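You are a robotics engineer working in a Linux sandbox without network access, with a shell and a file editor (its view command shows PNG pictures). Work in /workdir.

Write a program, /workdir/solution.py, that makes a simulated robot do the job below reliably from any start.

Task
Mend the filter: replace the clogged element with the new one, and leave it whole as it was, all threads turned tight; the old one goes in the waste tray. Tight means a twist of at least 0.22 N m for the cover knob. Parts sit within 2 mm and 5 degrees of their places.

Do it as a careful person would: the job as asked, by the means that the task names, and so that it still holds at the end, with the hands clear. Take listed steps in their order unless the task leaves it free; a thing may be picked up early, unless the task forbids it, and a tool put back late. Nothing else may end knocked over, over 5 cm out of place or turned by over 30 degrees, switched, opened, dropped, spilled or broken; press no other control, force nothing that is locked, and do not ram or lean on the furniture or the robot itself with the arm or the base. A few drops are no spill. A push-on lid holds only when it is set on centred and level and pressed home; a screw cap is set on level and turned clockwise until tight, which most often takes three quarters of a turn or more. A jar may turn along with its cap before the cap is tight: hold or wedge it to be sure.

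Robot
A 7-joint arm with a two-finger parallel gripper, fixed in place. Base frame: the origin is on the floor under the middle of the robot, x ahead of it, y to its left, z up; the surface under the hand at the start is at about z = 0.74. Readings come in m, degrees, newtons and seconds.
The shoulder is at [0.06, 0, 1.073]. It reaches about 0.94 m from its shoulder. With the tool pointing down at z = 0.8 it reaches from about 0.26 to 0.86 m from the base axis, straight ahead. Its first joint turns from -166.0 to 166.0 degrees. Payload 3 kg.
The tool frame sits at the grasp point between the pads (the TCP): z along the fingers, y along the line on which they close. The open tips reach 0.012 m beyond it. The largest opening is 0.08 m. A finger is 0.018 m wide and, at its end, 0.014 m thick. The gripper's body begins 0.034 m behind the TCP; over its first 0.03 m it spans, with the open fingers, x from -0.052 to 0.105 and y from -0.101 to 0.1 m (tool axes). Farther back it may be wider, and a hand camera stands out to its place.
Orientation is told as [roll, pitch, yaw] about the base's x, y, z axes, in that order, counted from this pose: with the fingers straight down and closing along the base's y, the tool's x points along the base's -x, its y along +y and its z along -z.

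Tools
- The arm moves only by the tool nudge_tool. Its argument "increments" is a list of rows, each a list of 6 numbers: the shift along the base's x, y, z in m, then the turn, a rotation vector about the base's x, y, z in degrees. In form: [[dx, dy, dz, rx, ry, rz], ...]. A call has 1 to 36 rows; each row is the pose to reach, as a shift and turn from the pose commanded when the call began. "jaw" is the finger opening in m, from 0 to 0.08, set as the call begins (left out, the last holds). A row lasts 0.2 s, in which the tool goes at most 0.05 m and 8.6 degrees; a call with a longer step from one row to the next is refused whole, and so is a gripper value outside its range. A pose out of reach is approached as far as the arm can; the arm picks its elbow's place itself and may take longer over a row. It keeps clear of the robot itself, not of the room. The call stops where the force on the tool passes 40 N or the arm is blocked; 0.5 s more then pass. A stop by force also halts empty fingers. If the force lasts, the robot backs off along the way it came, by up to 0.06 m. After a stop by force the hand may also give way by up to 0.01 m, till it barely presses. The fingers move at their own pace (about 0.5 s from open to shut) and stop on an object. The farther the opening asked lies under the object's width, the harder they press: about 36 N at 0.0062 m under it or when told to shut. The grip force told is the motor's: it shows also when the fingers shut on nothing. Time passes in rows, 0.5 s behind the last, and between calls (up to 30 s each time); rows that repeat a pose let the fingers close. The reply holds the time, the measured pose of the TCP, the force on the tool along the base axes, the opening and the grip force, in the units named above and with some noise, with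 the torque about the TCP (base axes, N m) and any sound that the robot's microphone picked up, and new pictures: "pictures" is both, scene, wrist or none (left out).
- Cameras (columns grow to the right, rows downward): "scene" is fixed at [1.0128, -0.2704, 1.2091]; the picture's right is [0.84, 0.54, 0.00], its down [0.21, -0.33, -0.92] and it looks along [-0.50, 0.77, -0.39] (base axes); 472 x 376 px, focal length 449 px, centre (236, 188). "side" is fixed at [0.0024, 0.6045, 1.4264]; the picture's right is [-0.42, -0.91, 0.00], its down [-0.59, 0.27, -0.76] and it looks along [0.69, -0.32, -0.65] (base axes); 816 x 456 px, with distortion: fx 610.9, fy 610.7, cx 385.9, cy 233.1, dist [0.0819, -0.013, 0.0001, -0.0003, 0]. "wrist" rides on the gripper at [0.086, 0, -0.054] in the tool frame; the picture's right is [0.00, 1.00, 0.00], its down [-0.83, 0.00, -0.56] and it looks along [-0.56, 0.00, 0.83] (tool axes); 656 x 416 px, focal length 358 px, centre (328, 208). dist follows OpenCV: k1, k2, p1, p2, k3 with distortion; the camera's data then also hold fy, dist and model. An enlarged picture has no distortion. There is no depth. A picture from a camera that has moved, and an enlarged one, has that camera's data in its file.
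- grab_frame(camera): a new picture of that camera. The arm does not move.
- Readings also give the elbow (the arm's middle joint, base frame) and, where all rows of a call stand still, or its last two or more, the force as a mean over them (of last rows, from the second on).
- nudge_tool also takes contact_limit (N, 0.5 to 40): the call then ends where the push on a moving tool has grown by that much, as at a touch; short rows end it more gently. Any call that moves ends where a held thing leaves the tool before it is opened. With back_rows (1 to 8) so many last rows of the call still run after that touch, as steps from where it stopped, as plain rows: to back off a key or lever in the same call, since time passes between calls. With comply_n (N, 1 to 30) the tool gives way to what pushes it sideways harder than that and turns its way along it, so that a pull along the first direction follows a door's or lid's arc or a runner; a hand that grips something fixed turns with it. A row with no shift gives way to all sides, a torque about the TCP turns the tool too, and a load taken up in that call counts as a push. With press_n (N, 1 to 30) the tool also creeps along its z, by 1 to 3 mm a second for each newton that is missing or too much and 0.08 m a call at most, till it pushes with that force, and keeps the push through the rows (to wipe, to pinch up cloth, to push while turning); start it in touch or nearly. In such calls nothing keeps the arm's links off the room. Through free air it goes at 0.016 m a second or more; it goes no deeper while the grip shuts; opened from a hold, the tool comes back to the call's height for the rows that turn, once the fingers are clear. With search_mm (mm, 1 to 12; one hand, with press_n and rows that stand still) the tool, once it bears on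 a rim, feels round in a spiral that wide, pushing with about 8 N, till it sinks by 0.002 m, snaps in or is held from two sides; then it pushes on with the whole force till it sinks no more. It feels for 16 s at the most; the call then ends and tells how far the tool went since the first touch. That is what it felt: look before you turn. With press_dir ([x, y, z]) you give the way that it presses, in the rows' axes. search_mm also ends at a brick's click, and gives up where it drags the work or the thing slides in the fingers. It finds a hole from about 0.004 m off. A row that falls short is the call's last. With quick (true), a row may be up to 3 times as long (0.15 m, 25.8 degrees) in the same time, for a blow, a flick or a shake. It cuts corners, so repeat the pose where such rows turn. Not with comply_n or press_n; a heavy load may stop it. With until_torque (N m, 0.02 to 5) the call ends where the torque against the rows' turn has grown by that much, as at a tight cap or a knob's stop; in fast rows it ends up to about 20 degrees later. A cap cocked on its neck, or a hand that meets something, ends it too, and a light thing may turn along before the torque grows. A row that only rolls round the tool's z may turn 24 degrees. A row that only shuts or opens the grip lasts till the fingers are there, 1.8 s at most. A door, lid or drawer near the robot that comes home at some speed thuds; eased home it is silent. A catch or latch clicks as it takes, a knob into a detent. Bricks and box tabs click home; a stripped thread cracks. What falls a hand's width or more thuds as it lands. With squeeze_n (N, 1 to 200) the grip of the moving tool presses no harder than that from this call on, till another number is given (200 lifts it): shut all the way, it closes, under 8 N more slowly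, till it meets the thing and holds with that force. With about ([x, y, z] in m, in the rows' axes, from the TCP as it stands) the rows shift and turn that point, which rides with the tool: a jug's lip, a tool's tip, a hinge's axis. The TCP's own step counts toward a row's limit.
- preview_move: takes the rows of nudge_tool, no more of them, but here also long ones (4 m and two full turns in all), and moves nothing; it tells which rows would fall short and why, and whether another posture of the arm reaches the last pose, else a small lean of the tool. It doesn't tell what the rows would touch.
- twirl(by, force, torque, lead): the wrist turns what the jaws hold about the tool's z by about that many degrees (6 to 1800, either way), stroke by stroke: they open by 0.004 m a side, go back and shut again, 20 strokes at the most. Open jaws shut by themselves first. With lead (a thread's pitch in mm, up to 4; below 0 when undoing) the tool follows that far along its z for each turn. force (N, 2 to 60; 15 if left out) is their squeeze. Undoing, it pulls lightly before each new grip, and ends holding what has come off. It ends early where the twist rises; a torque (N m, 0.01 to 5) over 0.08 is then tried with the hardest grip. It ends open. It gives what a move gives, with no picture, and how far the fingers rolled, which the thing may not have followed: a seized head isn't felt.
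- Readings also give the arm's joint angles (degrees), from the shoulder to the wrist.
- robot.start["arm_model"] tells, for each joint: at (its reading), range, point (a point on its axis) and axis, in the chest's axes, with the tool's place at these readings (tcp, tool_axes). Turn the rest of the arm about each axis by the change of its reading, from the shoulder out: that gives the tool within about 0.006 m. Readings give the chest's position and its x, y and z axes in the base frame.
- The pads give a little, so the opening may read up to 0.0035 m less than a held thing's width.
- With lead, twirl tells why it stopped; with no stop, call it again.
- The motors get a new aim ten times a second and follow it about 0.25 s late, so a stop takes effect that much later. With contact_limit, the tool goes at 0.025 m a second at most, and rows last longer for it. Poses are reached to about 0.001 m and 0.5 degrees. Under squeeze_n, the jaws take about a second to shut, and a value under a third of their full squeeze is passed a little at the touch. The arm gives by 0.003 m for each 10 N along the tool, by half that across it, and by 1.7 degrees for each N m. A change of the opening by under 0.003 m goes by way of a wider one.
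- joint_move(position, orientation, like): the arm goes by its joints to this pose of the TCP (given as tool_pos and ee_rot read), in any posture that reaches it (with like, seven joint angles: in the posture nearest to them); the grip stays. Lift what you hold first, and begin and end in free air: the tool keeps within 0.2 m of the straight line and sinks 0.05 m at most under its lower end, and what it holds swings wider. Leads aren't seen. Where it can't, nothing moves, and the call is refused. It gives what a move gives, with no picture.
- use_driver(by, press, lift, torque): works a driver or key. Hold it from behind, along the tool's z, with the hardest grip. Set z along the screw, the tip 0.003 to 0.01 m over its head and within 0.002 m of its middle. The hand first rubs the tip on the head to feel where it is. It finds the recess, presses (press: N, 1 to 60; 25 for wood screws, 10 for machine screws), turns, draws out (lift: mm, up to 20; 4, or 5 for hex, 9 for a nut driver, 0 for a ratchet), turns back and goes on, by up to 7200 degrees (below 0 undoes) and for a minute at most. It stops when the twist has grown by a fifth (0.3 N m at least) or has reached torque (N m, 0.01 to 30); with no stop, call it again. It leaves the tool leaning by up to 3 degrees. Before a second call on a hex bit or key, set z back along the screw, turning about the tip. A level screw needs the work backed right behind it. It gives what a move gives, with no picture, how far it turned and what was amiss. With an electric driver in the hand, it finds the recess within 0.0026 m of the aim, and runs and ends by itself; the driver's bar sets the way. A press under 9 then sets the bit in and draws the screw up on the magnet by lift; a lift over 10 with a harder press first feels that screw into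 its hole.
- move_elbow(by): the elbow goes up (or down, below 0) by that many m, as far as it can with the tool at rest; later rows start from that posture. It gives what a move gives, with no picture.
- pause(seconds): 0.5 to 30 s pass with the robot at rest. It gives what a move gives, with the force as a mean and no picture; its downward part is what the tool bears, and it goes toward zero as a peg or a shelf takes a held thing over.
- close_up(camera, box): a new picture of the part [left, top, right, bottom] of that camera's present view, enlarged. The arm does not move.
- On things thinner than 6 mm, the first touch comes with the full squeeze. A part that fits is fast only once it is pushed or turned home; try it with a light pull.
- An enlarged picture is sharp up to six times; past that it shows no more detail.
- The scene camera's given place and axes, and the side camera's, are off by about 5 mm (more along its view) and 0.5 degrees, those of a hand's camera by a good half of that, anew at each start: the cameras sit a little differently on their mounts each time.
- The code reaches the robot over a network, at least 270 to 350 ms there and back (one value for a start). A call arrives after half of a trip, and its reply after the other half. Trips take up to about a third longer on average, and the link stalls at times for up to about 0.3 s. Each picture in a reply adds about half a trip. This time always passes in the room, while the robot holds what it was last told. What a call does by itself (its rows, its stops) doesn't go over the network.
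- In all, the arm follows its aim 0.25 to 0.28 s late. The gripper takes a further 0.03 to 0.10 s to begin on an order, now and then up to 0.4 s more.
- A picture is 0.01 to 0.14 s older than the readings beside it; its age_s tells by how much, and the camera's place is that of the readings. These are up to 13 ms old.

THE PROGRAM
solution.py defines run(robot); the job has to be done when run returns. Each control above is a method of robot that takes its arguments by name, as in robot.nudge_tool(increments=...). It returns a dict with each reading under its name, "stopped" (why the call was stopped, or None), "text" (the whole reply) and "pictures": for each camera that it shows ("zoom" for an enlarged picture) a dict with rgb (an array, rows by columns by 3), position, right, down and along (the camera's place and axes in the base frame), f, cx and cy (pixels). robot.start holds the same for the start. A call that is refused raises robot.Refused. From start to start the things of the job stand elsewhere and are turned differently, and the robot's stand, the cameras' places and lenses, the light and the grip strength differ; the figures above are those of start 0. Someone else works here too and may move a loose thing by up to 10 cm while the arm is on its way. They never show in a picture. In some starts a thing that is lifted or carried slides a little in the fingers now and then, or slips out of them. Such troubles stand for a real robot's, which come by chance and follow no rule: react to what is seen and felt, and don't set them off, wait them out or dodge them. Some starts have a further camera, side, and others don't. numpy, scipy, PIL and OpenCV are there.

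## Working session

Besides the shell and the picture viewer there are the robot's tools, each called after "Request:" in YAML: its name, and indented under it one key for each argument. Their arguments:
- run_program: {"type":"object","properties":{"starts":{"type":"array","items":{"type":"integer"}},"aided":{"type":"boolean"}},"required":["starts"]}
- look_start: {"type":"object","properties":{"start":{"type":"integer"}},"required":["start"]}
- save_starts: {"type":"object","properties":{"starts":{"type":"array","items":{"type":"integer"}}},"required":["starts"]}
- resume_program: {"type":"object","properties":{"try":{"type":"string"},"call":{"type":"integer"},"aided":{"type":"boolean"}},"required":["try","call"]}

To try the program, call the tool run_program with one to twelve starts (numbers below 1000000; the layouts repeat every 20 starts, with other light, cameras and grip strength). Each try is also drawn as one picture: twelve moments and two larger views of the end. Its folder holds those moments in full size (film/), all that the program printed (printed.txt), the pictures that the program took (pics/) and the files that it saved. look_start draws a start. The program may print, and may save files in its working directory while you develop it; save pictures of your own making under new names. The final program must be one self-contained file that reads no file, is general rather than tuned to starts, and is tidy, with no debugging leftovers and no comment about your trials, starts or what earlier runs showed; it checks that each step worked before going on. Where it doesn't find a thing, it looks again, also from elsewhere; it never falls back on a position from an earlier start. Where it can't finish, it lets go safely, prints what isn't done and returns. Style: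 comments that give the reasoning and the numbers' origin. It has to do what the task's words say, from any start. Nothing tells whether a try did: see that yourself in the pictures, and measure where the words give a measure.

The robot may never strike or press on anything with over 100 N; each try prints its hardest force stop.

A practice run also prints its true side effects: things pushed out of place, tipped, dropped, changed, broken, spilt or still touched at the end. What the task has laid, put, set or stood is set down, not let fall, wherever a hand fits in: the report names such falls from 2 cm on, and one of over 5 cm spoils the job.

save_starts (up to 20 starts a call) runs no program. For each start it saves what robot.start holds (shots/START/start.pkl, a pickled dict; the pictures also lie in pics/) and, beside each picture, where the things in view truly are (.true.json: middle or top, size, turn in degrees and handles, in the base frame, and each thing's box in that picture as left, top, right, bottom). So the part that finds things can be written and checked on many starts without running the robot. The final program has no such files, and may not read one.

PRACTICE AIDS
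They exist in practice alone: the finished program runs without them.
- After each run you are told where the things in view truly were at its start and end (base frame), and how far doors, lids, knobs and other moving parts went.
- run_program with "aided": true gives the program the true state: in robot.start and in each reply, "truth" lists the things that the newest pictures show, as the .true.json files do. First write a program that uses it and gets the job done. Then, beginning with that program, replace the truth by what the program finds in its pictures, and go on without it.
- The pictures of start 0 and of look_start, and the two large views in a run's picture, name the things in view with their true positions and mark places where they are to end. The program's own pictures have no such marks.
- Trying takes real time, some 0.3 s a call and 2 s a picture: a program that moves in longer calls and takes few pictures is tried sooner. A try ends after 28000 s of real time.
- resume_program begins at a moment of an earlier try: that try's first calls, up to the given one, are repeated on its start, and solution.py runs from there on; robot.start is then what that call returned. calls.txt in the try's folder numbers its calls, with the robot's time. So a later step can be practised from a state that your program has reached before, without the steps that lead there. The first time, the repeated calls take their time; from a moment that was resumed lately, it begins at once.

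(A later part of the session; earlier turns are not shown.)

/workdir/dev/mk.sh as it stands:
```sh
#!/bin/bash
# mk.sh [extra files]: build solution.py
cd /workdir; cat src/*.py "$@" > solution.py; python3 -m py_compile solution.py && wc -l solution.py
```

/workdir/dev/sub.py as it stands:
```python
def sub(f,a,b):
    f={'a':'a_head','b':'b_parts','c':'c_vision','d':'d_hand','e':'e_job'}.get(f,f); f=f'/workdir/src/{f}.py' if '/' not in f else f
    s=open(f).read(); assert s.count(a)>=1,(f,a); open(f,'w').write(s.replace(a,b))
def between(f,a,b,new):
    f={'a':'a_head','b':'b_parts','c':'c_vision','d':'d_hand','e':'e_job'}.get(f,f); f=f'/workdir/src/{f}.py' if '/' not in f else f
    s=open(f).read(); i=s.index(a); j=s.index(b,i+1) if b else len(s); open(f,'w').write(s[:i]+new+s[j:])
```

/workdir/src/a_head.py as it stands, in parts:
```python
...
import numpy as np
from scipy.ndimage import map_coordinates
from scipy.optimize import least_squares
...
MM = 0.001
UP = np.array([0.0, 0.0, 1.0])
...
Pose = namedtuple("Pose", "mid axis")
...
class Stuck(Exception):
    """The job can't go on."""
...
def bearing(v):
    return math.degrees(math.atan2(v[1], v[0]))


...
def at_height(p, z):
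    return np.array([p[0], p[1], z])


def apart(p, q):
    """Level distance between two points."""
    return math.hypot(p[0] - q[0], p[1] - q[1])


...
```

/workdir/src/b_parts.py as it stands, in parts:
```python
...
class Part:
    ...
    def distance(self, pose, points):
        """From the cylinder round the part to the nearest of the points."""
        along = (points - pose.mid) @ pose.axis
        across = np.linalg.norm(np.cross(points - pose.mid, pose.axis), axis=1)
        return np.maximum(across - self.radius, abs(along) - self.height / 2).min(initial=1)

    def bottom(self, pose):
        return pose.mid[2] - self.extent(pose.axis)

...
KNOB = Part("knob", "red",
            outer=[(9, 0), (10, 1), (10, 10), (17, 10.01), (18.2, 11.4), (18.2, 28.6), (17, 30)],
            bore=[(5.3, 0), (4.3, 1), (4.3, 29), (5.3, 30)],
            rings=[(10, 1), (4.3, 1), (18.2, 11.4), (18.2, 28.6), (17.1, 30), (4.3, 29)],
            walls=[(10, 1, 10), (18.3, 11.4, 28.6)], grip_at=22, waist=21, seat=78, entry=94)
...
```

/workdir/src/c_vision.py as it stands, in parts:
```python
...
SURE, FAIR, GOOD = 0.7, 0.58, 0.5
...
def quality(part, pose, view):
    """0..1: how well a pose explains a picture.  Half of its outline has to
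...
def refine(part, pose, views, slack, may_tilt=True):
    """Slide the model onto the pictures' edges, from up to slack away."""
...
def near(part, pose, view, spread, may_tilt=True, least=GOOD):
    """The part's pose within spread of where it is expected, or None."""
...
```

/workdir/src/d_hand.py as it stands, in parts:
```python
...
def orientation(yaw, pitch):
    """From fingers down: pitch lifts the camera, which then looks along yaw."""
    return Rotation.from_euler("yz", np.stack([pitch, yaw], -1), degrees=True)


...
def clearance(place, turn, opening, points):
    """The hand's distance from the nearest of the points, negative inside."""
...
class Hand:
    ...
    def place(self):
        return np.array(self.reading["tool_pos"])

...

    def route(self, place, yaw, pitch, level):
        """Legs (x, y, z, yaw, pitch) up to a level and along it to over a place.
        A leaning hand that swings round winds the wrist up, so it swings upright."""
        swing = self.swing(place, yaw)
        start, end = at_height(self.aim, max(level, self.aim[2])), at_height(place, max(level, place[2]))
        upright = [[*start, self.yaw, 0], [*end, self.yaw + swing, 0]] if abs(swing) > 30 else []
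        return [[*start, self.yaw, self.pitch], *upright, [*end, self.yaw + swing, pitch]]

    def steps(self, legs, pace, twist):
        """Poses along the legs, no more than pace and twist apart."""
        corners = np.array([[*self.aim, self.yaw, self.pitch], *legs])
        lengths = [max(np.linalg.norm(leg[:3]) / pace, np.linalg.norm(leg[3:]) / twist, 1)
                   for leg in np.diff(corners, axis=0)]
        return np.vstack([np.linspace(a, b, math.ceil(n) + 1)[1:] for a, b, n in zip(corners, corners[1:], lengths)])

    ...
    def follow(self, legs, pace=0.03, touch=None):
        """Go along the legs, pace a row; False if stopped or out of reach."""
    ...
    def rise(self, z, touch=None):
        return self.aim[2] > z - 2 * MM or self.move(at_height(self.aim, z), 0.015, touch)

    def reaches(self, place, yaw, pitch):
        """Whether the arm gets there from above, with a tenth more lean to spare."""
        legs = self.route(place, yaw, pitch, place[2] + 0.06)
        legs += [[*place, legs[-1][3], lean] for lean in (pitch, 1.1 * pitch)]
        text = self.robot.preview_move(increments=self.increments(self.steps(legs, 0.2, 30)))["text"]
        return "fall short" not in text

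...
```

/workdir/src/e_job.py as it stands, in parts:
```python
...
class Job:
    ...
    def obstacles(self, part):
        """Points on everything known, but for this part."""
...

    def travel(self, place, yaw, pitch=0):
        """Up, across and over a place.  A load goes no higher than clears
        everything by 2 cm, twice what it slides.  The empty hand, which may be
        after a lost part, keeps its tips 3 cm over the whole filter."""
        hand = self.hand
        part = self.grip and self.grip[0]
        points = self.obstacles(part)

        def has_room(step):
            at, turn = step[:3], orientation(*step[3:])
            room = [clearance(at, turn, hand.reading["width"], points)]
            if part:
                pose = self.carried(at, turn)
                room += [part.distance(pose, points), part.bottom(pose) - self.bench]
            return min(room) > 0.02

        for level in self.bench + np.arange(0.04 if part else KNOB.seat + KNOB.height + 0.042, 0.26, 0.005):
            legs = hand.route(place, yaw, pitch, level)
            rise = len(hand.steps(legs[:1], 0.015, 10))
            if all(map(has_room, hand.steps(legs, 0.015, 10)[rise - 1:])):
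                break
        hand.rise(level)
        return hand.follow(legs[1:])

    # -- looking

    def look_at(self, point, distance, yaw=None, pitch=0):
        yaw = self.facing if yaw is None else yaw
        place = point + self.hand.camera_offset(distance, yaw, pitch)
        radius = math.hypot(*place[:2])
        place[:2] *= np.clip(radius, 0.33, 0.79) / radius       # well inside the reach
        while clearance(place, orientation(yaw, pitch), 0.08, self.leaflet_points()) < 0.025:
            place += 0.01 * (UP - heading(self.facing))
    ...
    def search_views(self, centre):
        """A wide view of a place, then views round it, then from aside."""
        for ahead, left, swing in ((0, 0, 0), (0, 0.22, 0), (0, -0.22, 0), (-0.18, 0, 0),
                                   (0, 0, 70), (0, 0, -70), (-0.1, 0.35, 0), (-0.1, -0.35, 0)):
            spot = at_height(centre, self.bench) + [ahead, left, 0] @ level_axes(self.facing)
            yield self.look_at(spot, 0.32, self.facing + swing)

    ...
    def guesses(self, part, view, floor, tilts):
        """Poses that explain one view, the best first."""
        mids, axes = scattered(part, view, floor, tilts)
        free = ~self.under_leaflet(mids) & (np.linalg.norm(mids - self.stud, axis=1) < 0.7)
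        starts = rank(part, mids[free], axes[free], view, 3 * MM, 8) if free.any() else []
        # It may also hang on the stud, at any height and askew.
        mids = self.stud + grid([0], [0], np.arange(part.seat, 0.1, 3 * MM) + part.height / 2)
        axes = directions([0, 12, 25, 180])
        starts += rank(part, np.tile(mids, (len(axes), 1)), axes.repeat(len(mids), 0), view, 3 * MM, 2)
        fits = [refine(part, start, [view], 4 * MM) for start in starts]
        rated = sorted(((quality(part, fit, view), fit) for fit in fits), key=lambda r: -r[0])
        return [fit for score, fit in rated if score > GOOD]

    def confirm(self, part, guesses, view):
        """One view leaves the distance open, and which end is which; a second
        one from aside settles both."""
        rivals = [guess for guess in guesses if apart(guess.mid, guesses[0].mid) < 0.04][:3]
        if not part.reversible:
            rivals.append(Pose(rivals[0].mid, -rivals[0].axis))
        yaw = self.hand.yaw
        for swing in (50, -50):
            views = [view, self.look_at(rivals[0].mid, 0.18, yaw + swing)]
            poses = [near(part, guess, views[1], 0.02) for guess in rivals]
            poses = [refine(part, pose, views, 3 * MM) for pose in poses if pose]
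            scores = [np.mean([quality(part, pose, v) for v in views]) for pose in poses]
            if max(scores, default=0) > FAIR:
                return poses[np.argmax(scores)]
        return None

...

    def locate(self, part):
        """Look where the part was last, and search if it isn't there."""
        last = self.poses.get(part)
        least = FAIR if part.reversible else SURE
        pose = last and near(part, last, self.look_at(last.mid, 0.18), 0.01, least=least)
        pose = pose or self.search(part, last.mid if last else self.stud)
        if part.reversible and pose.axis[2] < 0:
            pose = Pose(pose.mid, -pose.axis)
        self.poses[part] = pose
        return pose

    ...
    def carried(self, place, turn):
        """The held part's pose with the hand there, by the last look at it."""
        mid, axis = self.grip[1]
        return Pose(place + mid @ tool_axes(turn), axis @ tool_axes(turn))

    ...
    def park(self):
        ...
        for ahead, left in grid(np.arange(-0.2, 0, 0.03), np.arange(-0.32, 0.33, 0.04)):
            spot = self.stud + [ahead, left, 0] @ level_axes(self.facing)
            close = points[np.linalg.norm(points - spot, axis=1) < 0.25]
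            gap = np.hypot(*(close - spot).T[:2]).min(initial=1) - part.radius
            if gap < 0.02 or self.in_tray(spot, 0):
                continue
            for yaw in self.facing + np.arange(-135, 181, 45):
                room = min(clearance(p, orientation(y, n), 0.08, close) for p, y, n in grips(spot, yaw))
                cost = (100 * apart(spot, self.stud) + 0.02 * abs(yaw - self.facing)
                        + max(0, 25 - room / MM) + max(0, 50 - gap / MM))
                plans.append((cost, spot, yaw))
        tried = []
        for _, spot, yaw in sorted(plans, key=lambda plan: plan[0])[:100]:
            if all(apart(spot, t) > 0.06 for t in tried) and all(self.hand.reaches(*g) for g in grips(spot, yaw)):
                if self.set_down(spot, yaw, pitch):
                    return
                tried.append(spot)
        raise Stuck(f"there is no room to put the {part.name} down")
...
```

```bash
cd /workdir; python3 - <<'E'
import sys; sys.path.insert(0,'dev')
from sub import *
sub('a','from scipy.ndimage import map_coordinates','from scipy.ndimage import map_coordinates, maximum_filter1d')
between('d','    def route(self','    def steps(self','''    def route(self, place, yaw, pitch):
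        """Legs (x, y, z, yaw, pitch) straight to a pose.  A leaning hand that
        swings round winds the wrist up, so it swings upright."""
        end = self.yaw + self.swing(place, yaw)
        upright = [[*self.aim, self.yaw, 0], [*place, end, 0]] if abs(end - self.yaw) > 30 else []
        return [[*self.aim, self.yaw, self.pitch], *upright, [*place, end, pitch]]

''')
sub('d','''        legs = self.route(place, yaw, pitch, place[2] + 0.06)
''','''        legs = self.route(place + 0.06 * UP, yaw, pitch)
''')
between('e','    def travel(self','    # -- looking','''    def travel(self, place, yaw, pitch=0):
        """Go in an arch to over a place.  A load is kept low, where a fall does
        least harm: it clears everything by 2 cm, twice what it may slide.  The
        empty hand, which may be after a lost part, stays over the whole filter."""
        hand = self.hand
        part = self.grip and self.grip[0]
        points = self.obstacles(part)

        def lowest(step):
            turn = orientation(*step[3:])
            close = points[np.hypot(*(points - step[:3]).T[:2]) < 0.3]
            floor = self.bench if part else max(step[2], self.bench + KNOB.seat + KNOB.height + 0.042)
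            for z in floor + np.arange(0, 0.26, 0.005):
                room = [clearance(at_height(step, z), turn, hand.reading["width"], close)]
                if part:
                    pose = self.carried(at_height(step, z), turn)
                    room += [part.distance(pose, close), part.bottom(pose) - self.bench]
                if min(room) > 0.02:
                    break
            return z

        steps = hand.steps(hand.route(place, yaw, pitch), 0.025, 6)
        # The arm cuts corners, so it goes up a step early and down a step late.
        z = maximum_filter1d([lowest(step) for step in steps], 3) if part else [lowest(step) for step in steps]
        steps[:, 2] = np.minimum(np.maximum.accumulate(z), np.maximum.accumulate(z[::-1])[::-1])
        hand.rise(steps[0, 2])
        return hand.follow(steps)

''')
sub('e','''        return [fit for score, fit in rated if score > GOOD]
''','''        # One view tells the distance to 1 cm; lower still, it is a picture on the leaflet.
        return [fit for score, fit in rated if score > GOOD and part.bottom(fit) > self.bench - 0.015]
''')
between('e','    def confirm(self','    def locate(self','''    def confirm(self, part, rivals, view):
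        """One view leaves the distance open, and which end is which; a second
        one from aside settles both."""
        if not part.reversible:
            rivals = rivals + [Pose(rivals[0].mid, -rivals[0].axis)]
        for swing in (50, -50):
            views = [view, self.look_at(rivals[0].mid, 0.18, bearing(view.axes[2]) + swing)]
            poses = [near(part, guess, views[1], 0.02) for guess in rivals]
            poses = [refine(part, pose, views, 3 * MM) for pose in poses if pose]
            scores = [np.mean([quality(part, pose, v) for v in views]) for pose in poses]
            if max(scores, default=0) > FAIR:
                return poses[np.argmax(scores)]
        return None

    def search(self, part, centre):
        for view in self.search_views(centre):
            # Standing or lying on the bench first, then leaning on something.
            for floor, tilts in ((0, (0, 90, 180)), (0.012, range(15, 180, 15))):
                tilts = [t for t in tilts if t <= 90 or not part.reversible]
                guesses = self.guesses(part, view, self.bench + floor, tilts)
                while guesses:
                    spot = guesses[0].mid
                    pose = self.confirm(part, [g for g in guesses if apart(g.mid, spot) < 0.04][:3], view)
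                    if pose:
                        return pose
                    guesses = [g for g in guesses if apart(g.mid, spot) >= 0.04]
        raise Stuck(f"the {part.name} wasn't found")

''')
sub('e','''                cost = (100 * apart(spot, self.stud) + 0.02 * abs(yaw - self.facing)
''','''                cost = (100 * apart(spot, self.stud) + 0.04 * abs(self.hand.swing(spot, yaw))
''')
E
python3 dev/fake.py 2>&1 | tail -50
```

```text
parked [0.304 0.474 0.77 ] [-0.71  0.71 -0.  ] 0.6s
  preview 13 [   4.   -4. -180.]
plan 315.0 -33 0.08 0.0s
  nudge 8 [0.308 0.47  0.89 ] [ -0. -33. 135.] {}
  nudge 22 [0.305 0.473 0.89 ] [-0.  0. 45.] {}
  nudge 21 [0.303 0.475 0.89 ] [  0. -33. -45.] {}
  nudge 12 [0.303 0.475 0.773] [  0. -33. -45.] {}
  nudge 2 [0.303 0.475 0.788] [  0. -33. -45.] {}
  preview 6 [66. 66.  0.]
  nudge 1 [0.303 0.475 0.8  ] [  0. -33. -45.] {}
  nudge 16 [0.278 0.5   0.795] [ -0.  55. -45.] {}
  nudge 3 [0.278 0.5   0.767] [ -0.  55. -45.] {}
parked [0.276 0.502 0.765] [-0.02  0.02  1.  ] 0.3s
  preview 9 [  0. -61.  82.]
plan 45 0 0.08 0.1s
  nudge 9 [0.278 0.5   0.89 ] [ -0.  55. -45.] {}
  nudge 14 [0.278 0.5   0.89 ] [ -0.   0. -27.] {}
  nudge 13 [0.276 0.502 0.89 ] [-0. -0. 45.] {}
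  nudge 12 [0.276 0.502 0.775] [-0. -0. 45.] {}
WELL
  preview 5 [ 26. -26.   0.]
plan 45 -33 0.08 0.2s
  nudge 8 [0.276 0.502 0.89 ] [-0. -0. 45.] {}
  nudge 7 [0.377 0.397 0.89 ] [ -0. -33.  45.] {}
  nudge 12 [0.377 0.397 0.77 ] [ -0. -33.  45.] {}
  nudge 2 [0.377 0.397 0.785] [ -0. -33.  45.] {}
  preview 9 [-88.  37.  34.]
  preview 15 [ -61. -147.  138.]
  nudge 1 [0.377 0.397 0.795] [ -0. -33.  45.] {}
  nudge 25 [0.276 0.508 0.8  ] [ 0. 55. 90.] {}
  nudge 3 [0.276 0.508 0.775] [ 0. 55. 90.] {}
parked [0.276 0.502 0.77 ] [-0.   -1.   -0.03] 0.6s
  preview 6 [91. -0. -0.]
plan 89.99999999999999 -33 0.08 0.0s
  nudge 8 [0.276 0.508 0.89 ] [ 0. 55. 90.] {}
  nudge 16 [0.276 0.5   0.89 ] [  0. -33.  90.] {}
  nudge 12 [0.276 0.5   0.774] [  0. -33.  90.] {}
  nudge 2 [0.276 0.5   0.789] [  0. -33.  90.] {}
  preview 9 [-88. -37.  34.]
  nudge 1 [0.276 0.5   0.795] [  0. -33.  90.] {}
  nudge 25 [0.33  0.448 0.795] [  0.  55. 135.] {}
  nudge 3 [0.33  0.448 0.768] [  0.  55. 135.] {}
parked [0.332 0.446 0.766] [ 0.05 -0.05  1.  ] 0.4s
  preview 9 [ 61.   0. -82.]
plan 45 0 0.08 0.2s
  nudge 9 [0.33  0.448 0.89 ] [  0.  55. 135.] {}
  nudge 14 [0.331 0.447 0.89 ] [  0.   0. 117.] {}
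  nudge 13 [0.332 0.446 0.89 ] [ 0.  0. 45.] {}
  nudge 12 [0.332 0.446 0.776] [ 0.  0. 45.] {}
WELL
```

```bash
cd /workdir; dev/mk.sh dev/debug.py
```

```text
1320 solution.py
```

Request:
run_program:
  starts: [1,3,7,10,11,14,16,18,19,26,35,37]
  aided: true

```text
start 1: the program ran to its end; ended at 726 s after 218 calls; force stops 0; side effects: none; picture: runs/016_start1/film.png
truly, at the start (base frame, m): new element middle [0.473, 0.144, 0.763], turned -168.0 degrees; filter cover middle [0.59, -0.05, 0.794], turned -90.0 degrees; cover knob middle [0.59, -0.05, 0.833], turned -90.0 degrees; waste tray inside top [0.578, -0.281, 0.744], turned -87.0 degrees; filter leaflet middle [0.841, 0.063, 0.873], turned -99.0 degrees
truly, at the end (base frame, m): new element middle [0.59, -0.05, 0.777], turned -166.0 degrees; filter cover middle [0.59, -0.05, 0.794], turned -90.0 degrees; cover knob middle [0.59, -0.05, 0.833], turned 111.0 degrees; clogged element middle [0.58, -0.282, 0.767], turned -116.0 degrees; waste tray inside top [0.578, -0.281, 0.744], turned -87.0 degrees; waste tray middle [0.578, -0.281, 0.755], turned -87.0 degrees
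Done: find the filter, the new element and the tray.
Done: undo the knob.
Done: take the cover off.
Done: put the clogged element in the tray.
Done: fit the new element.
Done: fit the cover.
Done: screw the knob on tight.
Done: see that the clogged element is still in the tray.

start 3: the program ran to its end; ended at 730 s after 227 calls; force stops 0; side effects: none; picture: runs/016_start3/film.png
truly, at the start (base frame, m): new element middle [0.574, 0.167, 0.763], turned 96.0 degrees; filter cover middle [0.59, -0.05, 0.794], turned -90.0 degrees; cover knob middle [0.59, -0.05, 0.833], turned -90.0 degrees; waste tray inside top [0.66, -0.381, 0.744], turned -59.0 degrees
truly, at the end (base frame, m): new element middle [0.589, -0.05, 0.777], turned 101.0 degrees; filter cover middle [0.59, -0.05, 0.794], turned -90.0 degrees; cover knob middle [0.59, -0.05, 0.833], turned -73.0 degrees; clogged element middle [0.662, -0.382, 0.767], turned -120.0 degrees; waste tray inside top [0.66, -0.381, 0.744], turned -59.0 degrees; waste tray middle [0.66, -0.381, 0.755], turned -59.0 degrees
Done: find the filter, the new element and the tray.
Done: undo the knob.
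Done: take the cover off.
Done: put the clogged element in the tray.
Done: fit the new element.
Done: fit the cover.
Done: screw the knob on tight.
Done: see that the clogged element is still in the tray.

start 7: the program ran to its end; ended at 769 s after 217 calls; force stops 0; side effects: none; picture: runs/016_start7/film.png
truly, at the start (base frame, m): new element middle [0.598, 0.082, 0.763], turned 167.0 degrees; filter cover middle [0.59, -0.1, 0.794], turned -90.0 degrees; cover knob middle [0.59, -0.1, 0.833], turned -90.0 degrees; waste tray inside top [0.591, -0.32, 0.744], turned -121.0 degrees; waste tray middle [0.591, -0.32, 0.755], turned -121.0 degrees
truly, at the end (base frame, m): new element middle [0.59, -0.101, 0.777], turned 167.0 degrees; filter cover middle [0.59, -0.1, 0.794], turned -90.0 degrees; cover knob middle [0.59, -0.1, 0.833], turned -51.0 degrees; clogged element middle [0.595, -0.32, 0.767], turned -118.0 degrees; waste tray inside top [0.591, -0.32, 0.744], turned -121.0 degrees; waste tray middle [0.591, -0.32, 0.755], turned -121.0 degrees; filter leaflet middle [0.936, -0.136, 0.873], turned -91.0 degrees
Done: find the filter, the new element and the tray.
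Done: undo the knob.
Done: take the cover off.
Done: put the clogged element in the tray.
Done: fit the new element.
Done: fit the cover.
Done: screw the knob on tight.
Done: see that the clogged element is still in the tray.

start 10: the program ran to its end; ended at 822 s after 224 calls; force stops 0; side effects: none; picture: runs/016_start10/film.png
truly, at the start (base frame, m): new element middle [0.39, 0.612, 0.763], turned 103.0 degrees; filter cover middle [0.488, 0.488, 0.794], turned -45.0 degrees; cover knob middle [0.488, 0.488, 0.833], turned -45.0 degrees; waste tray inside top [0.655, 0.227, 0.744], turned -47.0 degrees
truly, at the end (base frame, m): new element middle [0.488, 0.488, 0.777], turned 103.0 degrees; filter cover middle [0.488, 0.488, 0.794], turned -46.0 degrees; cover knob middle [0.488, 0.488, 0.833], turned 114.0 degrees; clogged element middle [0.655, 0.228, 0.767], turned -71.0 degrees; waste tray inside top [0.655, 0.227, 0.744], turned -47.0 degrees; waste tray middle [0.655, 0.227, 0.755], turned -47.0 degrees
Done: find the filter, the new element and the tray.
Done: undo the knob.
Done: take the cover off.
Done: put the clogged element in the tray.
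Done: fit the new element.
Done: fit the cover.
Done: screw the knob on tight.
Done: see that the clogged element is still in the tray.

start 11: the program ran to its end; ended at 732 s after 210 calls; force stops 0; side effects: none; picture: runs/016_start11/film.png
truly, at the start (base frame, m): new element middle [0.329, 0.589, 0.763], turned 75.0 degrees; filter cover middle [0.488, 0.417, 0.794], turned -45.0 degrees; cover knob middle [0.488, 0.417, 0.833], turned -45.0 degrees; waste tray inside top [0.818, 0.319, 0.744], turned -50.0 degrees; filter leaflet middle [0.604, 0.67, 0.873], turned -52.0 degrees
truly, at the end (base frame, m): new element middle [0.488, 0.417, 0.777], turned 75.0 degrees; filter cover middle [0.488, 0.417, 0.794], turned -45.0 degrees; cover knob middle [0.488, 0.417, 0.833], turned 153.0 degrees; clogged element middle [0.794, 0.311, 0.767], turned -68.0 degrees; waste tray inside top [0.818, 0.319, 0.744], turned -50.0 degrees; waste tray middle [0.818, 0.319, 0.755], turned -50.0 degrees; filter leaflet middle [0.604, 0.67, 0.873], turned -52.0 degrees
Done: find the filter, the new element and the tray.
Done: undo the knob.
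Done: take the cover off.
Done: put the clogged element in the tray.
Done: fit the new element.
Done: fit the cover.
Done: screw the knob on tight.
Done: see that the clogged element is still in the tray.

start 14: the program ran to its end; ended at 844 s after 252 calls; force stops 0; side effects: none; picture: runs/016_start14/film.png
truly, at the start (base frame, m): new element middle [0.184, 0.673, 0.763], turned 27.0 degrees; filter cover middle [0.452, 0.453, 0.794], turned -45.0 degrees; cover knob middle [0.452, 0.453, 0.833], turned -45.0 degrees; waste tray inside top [0.585, 0.232, 0.744], turned -17.0 degrees; waste tray middle [0.585, 0.232, 0.755], turned -17.0 degrees
truly, at the end (base frame, m): new element middle [0.453, 0.452, 0.777], turned 27.0 degrees; filter cover middle [0.453, 0.453, 0.794], turned -40.0 degrees; cover knob middle [0.452, 0.453, 0.833], turned 131.0 degrees; clogged element middle [0.588, 0.233, 0.767], turned -68.0 degrees; waste tray inside top [0.585, 0.232, 0.744], turned -17.0 degrees; waste tray middle [0.585, 0.232, 0.755], turned -17.0 degrees; filter leaflet middle [0.734, 0.575, 0.873], turned -48.0 degrees
Done: find the filter, the new element and the tray.
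The knob slipped out of the fingers; looking for it.
Done: undo the knob.
Done: take the cover off.
Done: put the clogged element in the tray.
Done: fit the new element.
Done: fit the cover.
Done: screw the knob on tight.
Done: see that the clogged element is still in the tray.

start 16: the program ran to its end; ended at 722 s after 216 calls; force stops 0; side effects: none; picture: runs/016_start16/film.png
truly, at the start (base frame, m): new element middle [0.053, 0.659, 0.763], turned 175.0 degrees; filter cover middle [0.2, 0.64, 0.794], turned 0.0 degrees; cover knob middle [0.2, 0.64, 0.833], turned 0.0 degrees; waste tray inside top [0.476, 0.64, 0.744], turned -13.0 degrees
truly, at the end (base frame, m): new element middle [0.2, 0.64, 0.777], turned 166.0 degrees; filter cover middle [0.2, 0.64, 0.794], turned -5.0 degrees; cover knob middle [0.2, 0.64, 0.833], turned -162.0 degrees; clogged element middle [0.476, 0.641, 0.767], turned -36.0 degrees; waste tray inside top [0.476, 0.64, 0.744], turned -13.0 degrees; waste tray middle [0.476, 0.64, 0.755], turned -13.0 degrees
Done: find the filter, the new element and the tray.
Done: undo the knob.
Done: take the cover off.
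Done: put the clogged element in the tray.
Done: fit the new element.
Done: fit the cover.
Done: screw the knob on tight.
Done: see that the clogged element is still in the tray.

start 18: the program ran to its end; ended at 726 s after 223 calls; force stops 0; side effects: none; picture: runs/016_start18/film.png
truly, at the start (base frame, m): new element middle [0.462, 0.591, 0.763], turned -82.0 degrees; filter cover middle [0.523, 0.382, 0.794], turned -45.0 degrees; cover knob middle [0.523, 0.382, 0.833], turned -45.0 degrees; waste tray inside top [0.78, 0.126, 0.744], turned -19.0 degrees
truly, at the end (base frame, m): new element middle [0.523, 0.382, 0.777], turned -83.0 degrees; filter cover middle [0.523, 0.382, 0.794], turned -45.0 degrees; cover knob middle [0.523, 0.382, 0.833], turned -27.0 degrees; clogged element middle [0.783, 0.127, 0.767], turned -81.0 degrees; waste tray inside top [0.78, 0.126, 0.744], turned -19.0 degrees; waste tray middle [0.78, 0.126, 0.755], turned -19.0 degrees; filter leaflet middle [0.816, 0.516, 0.873], turned -52.0 degrees
Done: find the filter, the new element and the tray.
Done: undo the knob.
Done: take the cover off.
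Done: put the clogged element in the tray.
Done: fit the new element.
Done: fit the cover.
Done: screw the knob on tight.
Done: see that the clogged element is still in the tray.

start 19: the program ran to its end; ended at 725 s after 233 calls; force stops 0; side effects: none; picture: runs/016_start19/film.png
truly, at the start (base frame, m): new element middle [0.598, 0.224, 0.763], turned 1.0 degrees; filter cover middle [0.59, -0.05, 0.794], turned -90.0 degrees; cover knob middle [0.59, -0.05, 0.833], turned -90.0 degrees; waste tray inside top [0.637, -0.292, 0.744], turned -58.0 degrees; waste tray middle [0.637, -0.292, 0.755], turned -58.0 degrees
truly, at the end (base frame, m): new element middle [0.59, -0.051, 0.777], turned 1.0 degrees; filter cover middle [0.59, -0.051, 0.794], turned -90.0 degrees; cover knob middle [0.59, -0.05, 0.833], turned -75.0 degrees; clogged element middle [0.64, -0.293, 0.767], turned -120.0 degrees; waste tray inside top [0.637, -0.292, 0.744], turned -58.0 degrees; waste tray middle [0.637, -0.292, 0.755], turned -58.0 degrees; filter leaflet middle [0.849, -0.128, 0.873], turned -88.0 degrees
Done: find the filter, the new element and the tray.
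Done: undo the knob.
Done: take the cover off.
Done: put the clogged element in the tray.
Done: fit the new element.
Done: fit the cover.
Done: screw the knob on tight.
Done: see that the clogged element is still in the tray.

start 26: the program ran to its end; ended at 712 s after 220 calls; force stops 0; side effects: none; picture: runs/016_start26/film.png
truly, at the start (base frame, m): new element middle [0.706, 0.005, 0.763], turned 54.0 degrees; filter cover middle [0.59, -0.15, 0.794], turned -90.0 degrees; cover knob middle [0.59, -0.15, 0.833], turned -90.0 degrees; waste tray inside top [0.544, -0.356, 0.744], turned -64.0 degrees; waste tray middle [0.544, -0.356, 0.755], turned -64.0 degrees
truly, at the end (base frame, m): new element middle [0.59, -0.15, 0.777], turned 54.0 degrees; filter cover middle [0.59, -0.15, 0.794], turned -90.0 degrees; cover knob middle [0.59, -0.15, 0.833], turned -72.0 degrees; clogged element middle [0.545, -0.357, 0.767], turned -123.0 degrees; waste tray inside top [0.544, -0.356, 0.744], turned -64.0 degrees; waste tray middle [0.544, -0.356, 0.755], turned -64.0 degrees; filter leaflet middle [0.86, -0.205, 0.873], turned -88.0 degrees
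Done: find the filter, the new element and the tray.
Done: undo the knob.
Done: take the cover off.
Done: put the clogged element in the tray.
Done: fit the new element.
Done: fit the cover.
Done: screw the knob on tight.
Done: see that the clogged element is still in the tray.

start 35: the program ran to its end; ended at 743 s after 230 calls; force stops 0; side effects: none; picture: runs/016_start35/film.png
truly, at the start (base frame, m): new element middle [0.472, 0.41, 0.763], turned 32.0 degrees; filter cover middle [0.594, 0.453, 0.794], turned -45.0 degrees; cover knob middle [0.594, 0.453, 0.833], turned -45.0 degrees; waste tray inside top [0.826, 0.173, 0.744], turned -51.0 degrees
truly, at the end (base frame, m): new element middle [0.594, 0.453, 0.777], turned 39.0 degrees; filter cover middle [0.594, 0.452, 0.794], turned -46.0 degrees; cover knob middle [0.594, 0.453, 0.833], turned -28.0 degrees; clogged element middle [0.803, 0.169, 0.767], turned -78.0 degrees; waste tray inside top [0.826, 0.173, 0.744], turned -51.0 degrees; waste tray middle [0.826, 0.173, 0.755], turned -51.0 degrees
Done: find the filter, the new element and the tray.
Done: undo the knob.
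Done: take the cover off.
Done: put the clogged element in the tray.
Done: fit the new element.
Done: fit the cover.
Done: screw the knob on tight.
Done: see that the clogged element is still in the tray.

start 37: the program ran to its end; ended at 764 s after 284 calls; force stops 0; side effects: none; picture: runs/016_start37/film.png
truly, at the start (base frame, m): new element middle [0.537, 0.654, 0.763], turned 8.0 degrees; filter cover middle [0.488, 0.488, 0.794], turned -45.0 degrees; cover knob middle [0.488, 0.488, 0.833], turned -45.0 degrees; waste tray inside top [0.715, 0.336, 0.744], turned -69.0 degrees
truly, at the end (base frame, m): new element middle [0.488, 0.488, 0.777], turned -36.0 degrees; filter cover middle [0.488, 0.488, 0.794], turned -45.0 degrees; cover knob middle [0.488, 0.488, 0.833], turned 152.0 degrees; clogged element middle [0.716, 0.338, 0.767], turned -64.0 degrees; waste tray inside top [0.715, 0.336, 0.744], turned -69.0 degrees; waste tray middle [0.715, 0.336, 0.755], turned -69.0 degrees; filter leaflet middle [0.8, 0.662, 0.873], turned -38.0 degrees
Done: find the filter, the new element and the tray.
Done: undo the knob.
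Done: take the cover off.
Done: put the clogged element in the tray.
Done: fit the new element.
Done: fit the cover.
Done: screw the knob on tight.
Done: see that the clogged element is still in the tray.
```

View /workdir/runs/016_start14/film.png

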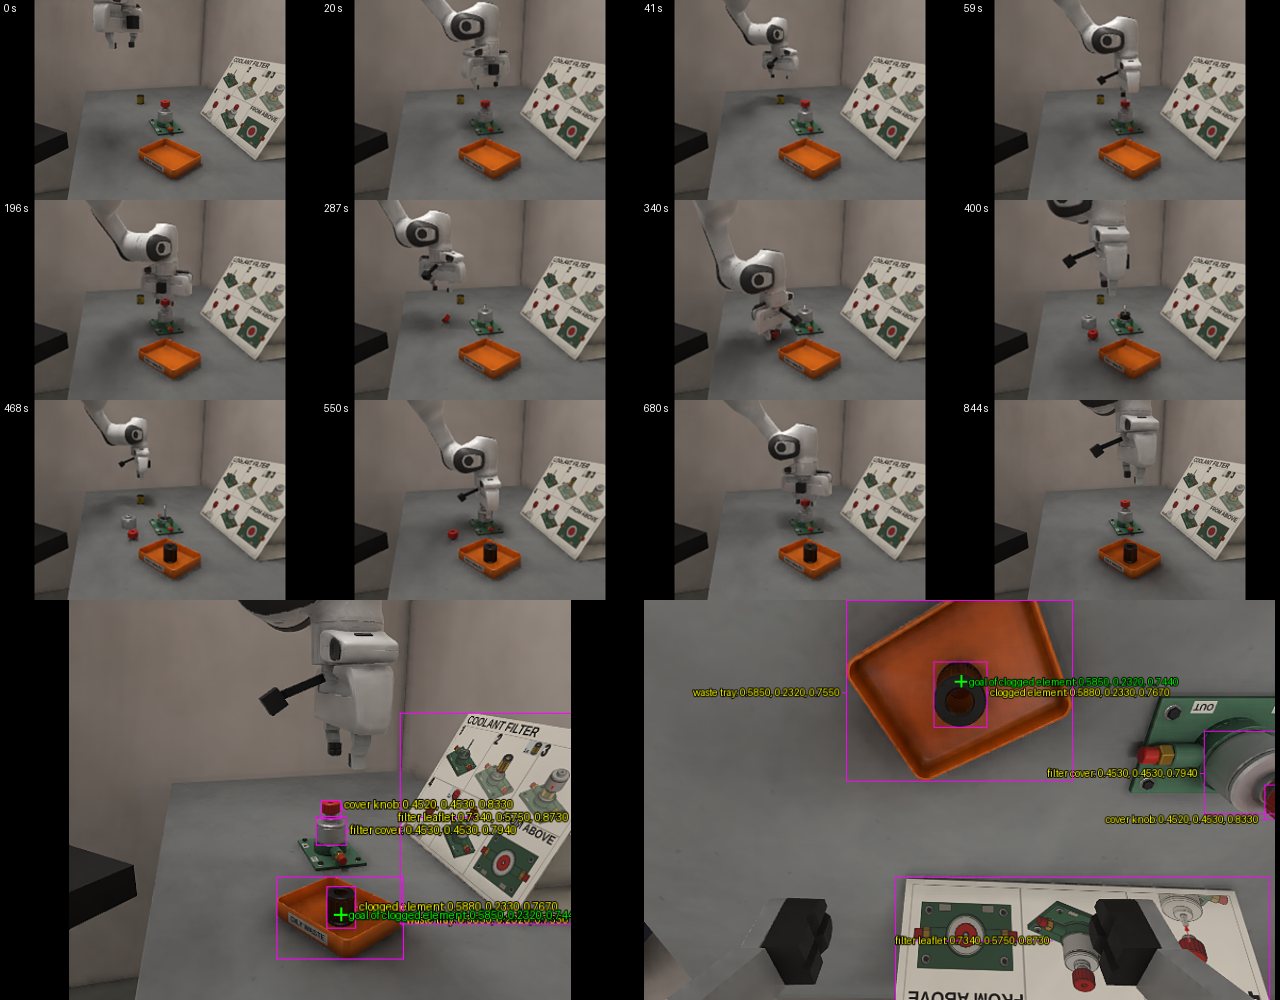

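```bash
cd /workdir; cp solution.py keep/v2_debug.py; cat src/*.py > keep/v2.py; grep -n -A75 "^> fit new" runs/016_start37/log.txt | cut -c1-250 | grep -v "preview short" ; grep -c "preview short" runs/016_start37/log.txt
```

```text
148:> fit new element #107 wall 381
149-   #108 nudge 15  377.3 [501.1, 609.8, 889.9] [-0.1, 0.1, 44.4] F [0.4, -0.2, -0.4] w 0.06   
150-  near 38 new element [536.7, 654.6, 761.7] tilt 0.3@68 q 0.87 moved [0.4, 0.5, -1.0] err [-0.3, 0.6, -1.3] tilt 0
151-> take new element [536.7, 654.6, 761.7] tilt 0.3@68 #109 wall 385
152-> grasp new element [536.7, 654.6, 761.7] tilt 0.3@68 #109 wall 385
153-> plan_grip new element [536.7, 654.6, 761.7] tilt 0.3@68 #109 wall 385
202-< plan_grip (np.float64(44.41083526611328), -15, np.float64(0.06))
203-   #159 nudge 7  397.9 [537.3, 655.1, 890.6] [0.0, -14.9, 44.5] F [0.6, 0.0, 0.1] w 0.06   [50, 53, 6, 68, -11, 45, 15]
204-   #160 nudge 20 {'contact_limit': 4} 402.8 [535.7, 655.9, 791.7] [0.1, -14.9, 44.4] F [0.3, -0.5, 1.0] w 0.06   [51, 64, 6, 65, -11, 38, 16]
205-   #161 nudge 4 {'contact_limit': 4} 404.5 [537.1, 653.9, 773.1] [0.0, -14.9, 44.4] F [0.0, 0.0, 0.4] w 0.06   [51, 66, 5, 63, -11, 37, 16]
206-   #162 nudge 3 {'contact_limit': 4} 406.0 [536.9, 653.7, 762.3] [0.0, -14.9, 44.4] F [0.0, 0.1, -0.1] w 0.06   [51, 67, 5, 62, -11, 36, 16]
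207-  near 39 new element [537.7, 655.2, 761.7] tilt 0.7@36 q 0.83 moved [1.0, 0.6, -0.0] err [0.7, 1.2, -1.3] tilt 0
208-   #164 nudge 1 {'contact_limit': 4} 407.9 [537.7, 654.9, 761.1] [0.0, -14.8, 44.4] F [0.8, -0.3, -0.2] w 0.06   [51, 68, 5, 62, -11, 37, 16]
209-   #165 nudge 5 {'jaw': 0, 'squeeze_n': 30} 409.9 [537.7, 654.9, 761.1] [0.0, -14.9, 44.4] F [-1.0, -0.1, 0.7] w 0.0395   [51, 68, 5, 62, -11, 36, 16]
210-  near 40 new element [537.5, 655.6, 761.6] tilt 1.0@40 q 0.85 moved [-0.2, 0.4, -0.1] err [1.5, 1.6, -1.4] tilt 0
211-< grasp True
212-   #167 nudge 1 {'contact_limit': 12} 412.5 [538.0, 655.4, 776.8] [0.1, -14.9, 44.4] F [0.3, 0.4, -0.5] w 0.0395   [51, 66, 5, 63, -11, 37, 16]
213-  near 41 new element [537.6, 655.5, 777.4] tilt 0.6@56 q 0.86 moved [-0.2, -0.6, 0.1] err [0.6, 1.5, -1.6] tilt 0
214-> set_down [361.2, 588.7, 739.3] -0.6 -15.5 #169 wall 433
215-   #170 nudge 1  415.4 [537.5, 655.2, 784.4] [0.0, -14.8, 44.4] F [0.2, 0.3, -0.5] w 0.0395   [51, 65, 5, 64, -11, 38, 16]
216-   #171 nudge 15  419.3 [361.1, 587.9, 783.5] [0.0, -15.4, -0.3] F [1.0, 0.0, 0.0] w 0.0395   [78, 43, -15, 105, -9, 28, 76]
217-  near 42 new element [360.2, 588.5, 784.2] tilt 0.3@-31 q 0.85 moved [-0.7, 0.2, 0.1] err [1.2, 0.5, -0.8] tilt 0
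218-   #173 nudge 2 {'contact_limit': 4} 421.5 [360.8, 588.1, 777.2] [0.0, -15.3, -0.3] F [-0.2, 0.4, 0.4] w 0.0395   [78, 44, -15, 105, -9, 27, 76]
219-  near 43 new element [360.2, 588.4, 778.6] tilt 0.1@-6 q 0.87 moved [0.3, -0.3, 0.7] err [1.2, 0.4, -0.4] tilt 0
220-   #175 nudge 11 {'contact_limit': 4} 425.3 [360.8, 588.2, 761.2] [0.0, -15.3, -0.3] F [-0.6, -0.3, 0.1] w 0.0395 stopped in row 11: the force on the tool changed by as much   [78, 46, -14, 104, -9, 26, 77]
221-  near 44 new element [360.3, 588.6, 762.2] tilt 0.3@-29 q 0.84 moved [0.0, 0.1, -0.4] err [1.3, 0.6, -0.8] tilt 0
222-   #177 nudge 3 {'jaw': np.float64(0.06)} 427.9 [360.9, 588.2, 761.2] [0.0, -15.3, -0.3] F [-0.7, 0.1, 0.2] w 0.0603   [78, 46, -14, 104, -9, 26, 77]
223-< set_down True
--
226:> fit new element #177 wall 453
227-   #178 nudge 9  430.5 [361.6, 587.2, 889.7] [0.0, -15.3, -0.2] F [-0.8, 0.0, -0.2] w 0.0603   [79, 30, -15, 107, -10, 38, 74]
228-   #179 nudge 13  434.1 [360.3, 589.5, 888.7] [-0.2, 0.2, 44.2] F [0.1, 0.1, -0.1] w 0.0603   
229-  near 45 new element [359.1, 589.0, 761.7] tilt 0.4@91 q 0.82 moved [-1.2, 0.3, -0.4] err [-0.9, 1.0, -1.3] tilt 0
230-> take new element [359.1, 589.0, 761.7] tilt 0.4@91 #180 wall 457
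231-> grasp new element [359.1, 589.0, 761.7] tilt 0.4@91 #180 wall 457
232-> plan_grip new element [359.1, 589.0, 761.7] tilt 0.4@91 #180 wall 457
233-< plan_grip (np.float64(44.41083526611328), 0, np.float64(0.06))
234-   #182 nudge 6  437.6 [359.3, 589.8, 890.1] [-0.2, 0.2, 44.2] F [0.2, -0.6, -0.7] w 0.0603   
235-   #183 nudge 16 {'contact_limit': 4} 441.7 [360.0, 588.8, 812.3] [-0.2, 0.2, 44.2] F [-0.9, -0.2, -0.7] w 0.0603   
236-   #184 nudge 4 {'contact_limit': 4} 443.4 [358.7, 589.1, 793.5] [-0.2, 0.2, 44.2] F [-0.4, 0.6, 0.8] w 0.0603   
237-   #185 nudge 3 {'contact_limit': 4} 444.9 [358.1, 589.9, 782.7] [-0.2, 0.2, 44.2] F [-0.5, 0.5, -0.1] w 0.0603   
238-  near 46 new element [359.1, 588.8, 763.0] tilt 0.2@6 q 0.89 moved [0.0, -0.2, 1.3] err [-0.9, 0.8, 0.0] tilt 0
239-   #187 nudge 1 {'contact_limit': 4} 447.1 [358.4, 588.5, 783.8] [-0.2, 0.1, 44.2] F [0.5, 0.2, -1.1] w 0.0603   
240-   #188 nudge 5 {'jaw': 0, 'squeeze_n': 30} 449.1 [358.4, 588.6, 783.7] [-0.2, 0.2, 44.3] F [-0.7, -0.4, -0.3] w 0.0386   
241-  near 47 new element [358.6, 589.2, 763.3] tilt 0.5@-32 q 0.86 moved [-0.5, 0.4, 0.2] err [-0.4, 0.2, 0.3] tilt 0
242-< grasp True
243-   #190 nudge 1 {'contact_limit': 12} 451.6 [359.2, 588.1, 798.9] [-0.2, 0.2, 44.3] F [0.0, -0.1, 0.6] w 0.0386   
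244-  near 48 new element [359.0, 588.9, 778.3] tilt 0.5@-34 q 0.86 moved [-0.3, 0.2, -0.2] err [-1.0, -0.1, 0.3] tilt 0
245-< take True
246-> lower_onto_stud new element #191 wall 473
247-   #192 nudge 1  453.9 [359.2, 587.9, 804.8] [-0.2, 0.1, 44.3] F [0.0, -0.9, -1.5] w 0.0386   
248-   #193 nudge 12  457.2 [485.0, 489.6, 901.4] [-0.2, 0.2, 44.4] F [0.0, 0.7, 0.5] w 0.0386   
249-  near 49 new element [485.9, 490.3, 880.9] tilt 0.5@-34 q 0.83 moved [1.0, -0.1, 0.2] err [-0.1, 0.3, -0.1] tilt 0
250-   #195 nudge 16 {'contact_limit': 4} 462.1 [488.6, 488.1, 836.3] [-0.2, 0.2, 44.3] F [-1.0, 0.5, -0.4] w 0.0386   
251-   #196 nudge 2 {'contact_limit': 4} 463.5 [485.7, 488.1, 831.9] [-0.2, 0.2, 44.3] F [-0.3, -0.5, 0.0] w 0.0386   
252-  near 50 new element [485.9, 488.6, 811.8] tilt 0.5@-25 q 0.84 moved [-0.6, -0.2, 0.4] err [-0.1, -0.4, 0.8] tilt 0
253-   #198 nudge 2 {'contact_limit': 4} 465.6 [486.9, 487.6, 826.9] [-0.2, 0.1, 44.3] F [0.0, 0.3, 0.1] w 0.0386   
254-   #199 nudge 1 {'contact_limit': 4} 466.6 [487.0, 487.7, 823.7] [-0.2, 0.1, 44.3] F [-0.4, 0.4, -1.0] w 0.0386   
255-   #200 nudge 12 {'contact_limit': 4} 469.9 [487.7, 487.3, 801.0] [-0.2, 0.2, 44.3] F [0.3, -0.4, -0.1] w 0.0386   
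256-  near 51 new element [487.7, 487.9, 780.0] tilt 0.5@-21 q 0.79 moved [-0.3, 0.1, -0.9] err [-0.3, -0.1, -0.0] tilt 0
257-< lower_onto_stud True
258-   #202 nudge 3 {'jaw': np.float64(0.06)} 472.5 [487.6, 487.3, 800.6] [-0.2, 0.2, 44.3] F [0.4, -0.5, -0.7] w 0.0597   
259-   #203 nudge 6  474.6 [487.8, 488.6, 888.6] [-0.2, 0.2, 44.3] F [-0.9, -0.5, -0.8] w 0.0597   
260-   #204 nudge 5  476.4 [487.9, 489.4, 889.9] [-0.2, 0.2, 44.3] F [0.0, 0.0, 0.9] w 0.0597   
261-  near 52 new element [487.8, 488.5, 775.9] tilt 0.3@16 q 0.68 moved [0.1, 0.6, -4.1] err [-0.2, 0.5, -1.1] tilt 0
262-< fit True
263-> fit cover #205 wall 501
264-   #206 nudge 7  479.6 [417.0, 360.4, 889.8] [-0.2, 0.0, 44.3] F [-0.5, 0.5, 0.4] w 0.0597   
265-  near 53 cover [416.5, 360.9, 763.2] tilt 0.4@-98 q 0.81 moved [-0.3, -0.2, 0.4] err [-0.5, 0.9, -0.8] tilt 0
266-> take cover [416.5, 360.9, 763.2] tilt 0.4@-98 #207 wall 503
267-> grasp cover [416.5, 360.9, 763.2] tilt 0.4@-98 #207 wall 503
268-> plan_grip cover [416.5, 360.9, 763.2] tilt 0.4@-98 #207 wall 503
269-< plan_grip (np.float64(44.41083526611328), 0, 0.08)
270-   #209 nudge 3 {'jaw': 0.08} 482.7 [416.7, 360.9, 889.4] [-0.2, 0.2, 44.3] F [-0.1, -0.6, 0.3] w 0.0799   
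271-   #210 nudge 6  484.8 [416.7, 360.9, 889.4] [-0.2, 0.2, 44.3] F [0.0, 1.2, 0.5] w 0.0799   
272-   #211 nudge 18 {'contact_limit': 4} 489.3 [417.1, 361.7, 803.5] [-0.2, 0.2, 44.3] F [0.0, 0.3, 0.2] w 0.0799   
273-   #212 nudge 4 {'contact_limit': 4} 490.9 [416.7, 360.8, 786.1] [-0.2, 0.2, 44.3] F [0.7, -0.4, 0.0] w 0.0799   
274-   #213 nudge 3 {'contact_limit': 4} 492.4 [416.3, 360.2, 773.4] [-0.2, 0.2, 44.3] F [1.2, 0.1, 0.7] w 0.0799   
275-  near 54 cover [416.8, 360.9, 764.0] tilt 0.2@-85 q 0.91 moved [0.3, 0.0, 0.8] err [-0.2, 0.9, 0.0] tilt 0
276-   #215 nudge 5 {'jaw': 0, 'squeeze_n': 30} 495.4 [416.3, 360.3, 773.5] [-0.2, 0.2, 44.4] F [0.6, 0.6, -0.4] w 0.0593   
277-  near 55 cover [416.5, 361.1, 764.1] tilt 0.2@-90 q 0.90 moved [-0.3, 0.2, 0.1] err [-0.5, 0.1, 0.1] tilt 0
278-< grasp True
279-   #217 nudge 2 {'contact_limit': 12} 497.9 [415.2, 360.6, 787.6] [-0.2, 0.2, 44.3] F [0.2, 0.3, -0.7] w 0.0593   
280-  near 56 cover [415.4, 361.4, 778.2] tilt 0.1@-52 q 0.90 moved [0.0, 0.1, -0.0] err [-0.6, 0.4, 0.2] tilt 0
281-< take True
282-> lower_onto_stud cover #218 wall 518
283-   #219 nudge 1  499.9 [416.1, 360.5, 793.7] [-0.2, 0.2, 44.3] F [-1.2, -0.3, -1.4] w 0.0593   
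284-   #220 nudge 10  502.8 [487.9, 487.1, 889.6] [-0.1, 0.1, 44.4] F [0.2, -0.6, -2.3] w 0.0593   
285-  near 57 cover [488.1, 488.1, 879.8] tilt 0.3@-58 q 0.87 moved [-0.0, 0.1, -0.4] err [0.1, 1.1, -0.2] tilt 0
286-   #222 nudge 11 {'contact_limit': 4} 506.9 [489.0, 489.3, 848.5] [-0.1, 0.1, 44.4] F [-0.4, 0.5, -0.6] w 0.0593   
287-   #223 nudge 2 {'contact_limit': 4} 508.1 [487.1, 488.0, 843.4] [-0.1, 0.1, 44.4] F [-1.0, 0.2, -1.1] w 0.0593   
288-  near 58 cover [487.3, 488.5, 834.3] tilt 0.3@-62 q 0.85 moved [-0.0, -0.4, 0.7] err [-0.7, 0.5, 0.3] tilt 0
289-   #225 nudge 2 {'contact_limit': 4} 510.3 [487.0, 487.6, 839.5] [-0.1, 0.1, 44.4] F [-0.8, -0.2, -1.1] w 0.0593   
290-   #226 nudge 1 {'contact_limit': 4} 511.5 [487.4, 487.3, 836.7] [-0.1, 0.0, 44.4] F [-0.1, 0.5, -0.6] w 0.0593   
291-   #227 nudge 18 {'contact_limit': 4} 514.4 [487.4, 486.8, 820.1] [-0.1, 0.1, 44.4] F [0.2, 1.5, -1.6] w 0.0593 stopped in row 10: the force on the tool changed by as much   
292-   #228 nudge 3 {'press_n': 8, 'comply_n': 2} 515.9 [487.5, 487.1, 811.6] [-0.1, 0.0, 44.4] F [-0.7, 3.6, -0.7] w 0.0593   
293-   #229 nudge 6 {'contact_limit': 4} 517.5 [487.5, 486.9, 810.0] [-0.1, 0.1, 44.4] F [-0.1, 1.1, -1.0] w 0.0593 stopped in row 3: the force on the tool changed by as much a  
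294-   #230 nudge 3 {'press_n': 10, 'search_mm': 4} 524.0 [487.3, 488.1, 803.0] [-0.2, 0.3, 44.0] F [0.8, 0.6, 0.3] w 0.0593 stopped in row 3: it sank and bears again, or is held from t  
295-  near 59 cover [487.7, 488.7, 794.2] tilt 0.1@-51 q 0.88 moved [0.2, 0.1, 0.3] err [-0.3, 0.7, 0.2] tilt 0
296-< lower_onto_stud True
297-   #232 nudge 3 {'jaw': 0.08} 526.7 [487.5, 488.6, 802.2] [-0.2, 0.3, 44.0] F [-0.3, -1.0, 0.3] w 0.0799   
298-   #233 nudge 6  528.8 [486.9, 487.1, 890.4] [-0.2, 0.3, 44.0] F [-0.1, 0.4, -0.5] w 0.0799   
299-   #234 nudge 5  530.7 [487.9, 490.6, 898.4] [-0.2, 0.3, 44.0] F [0.7, -0.3, 0.0] w 0.0799   
300-  near 60 cover [487.5, 488.8, 793.6] tilt 0.3@-85 q 0.87 moved [-0.1, 0.0, -0.7] err [-0.5, 0.8, -0.4] tilt 0
301-< fit True
48
```

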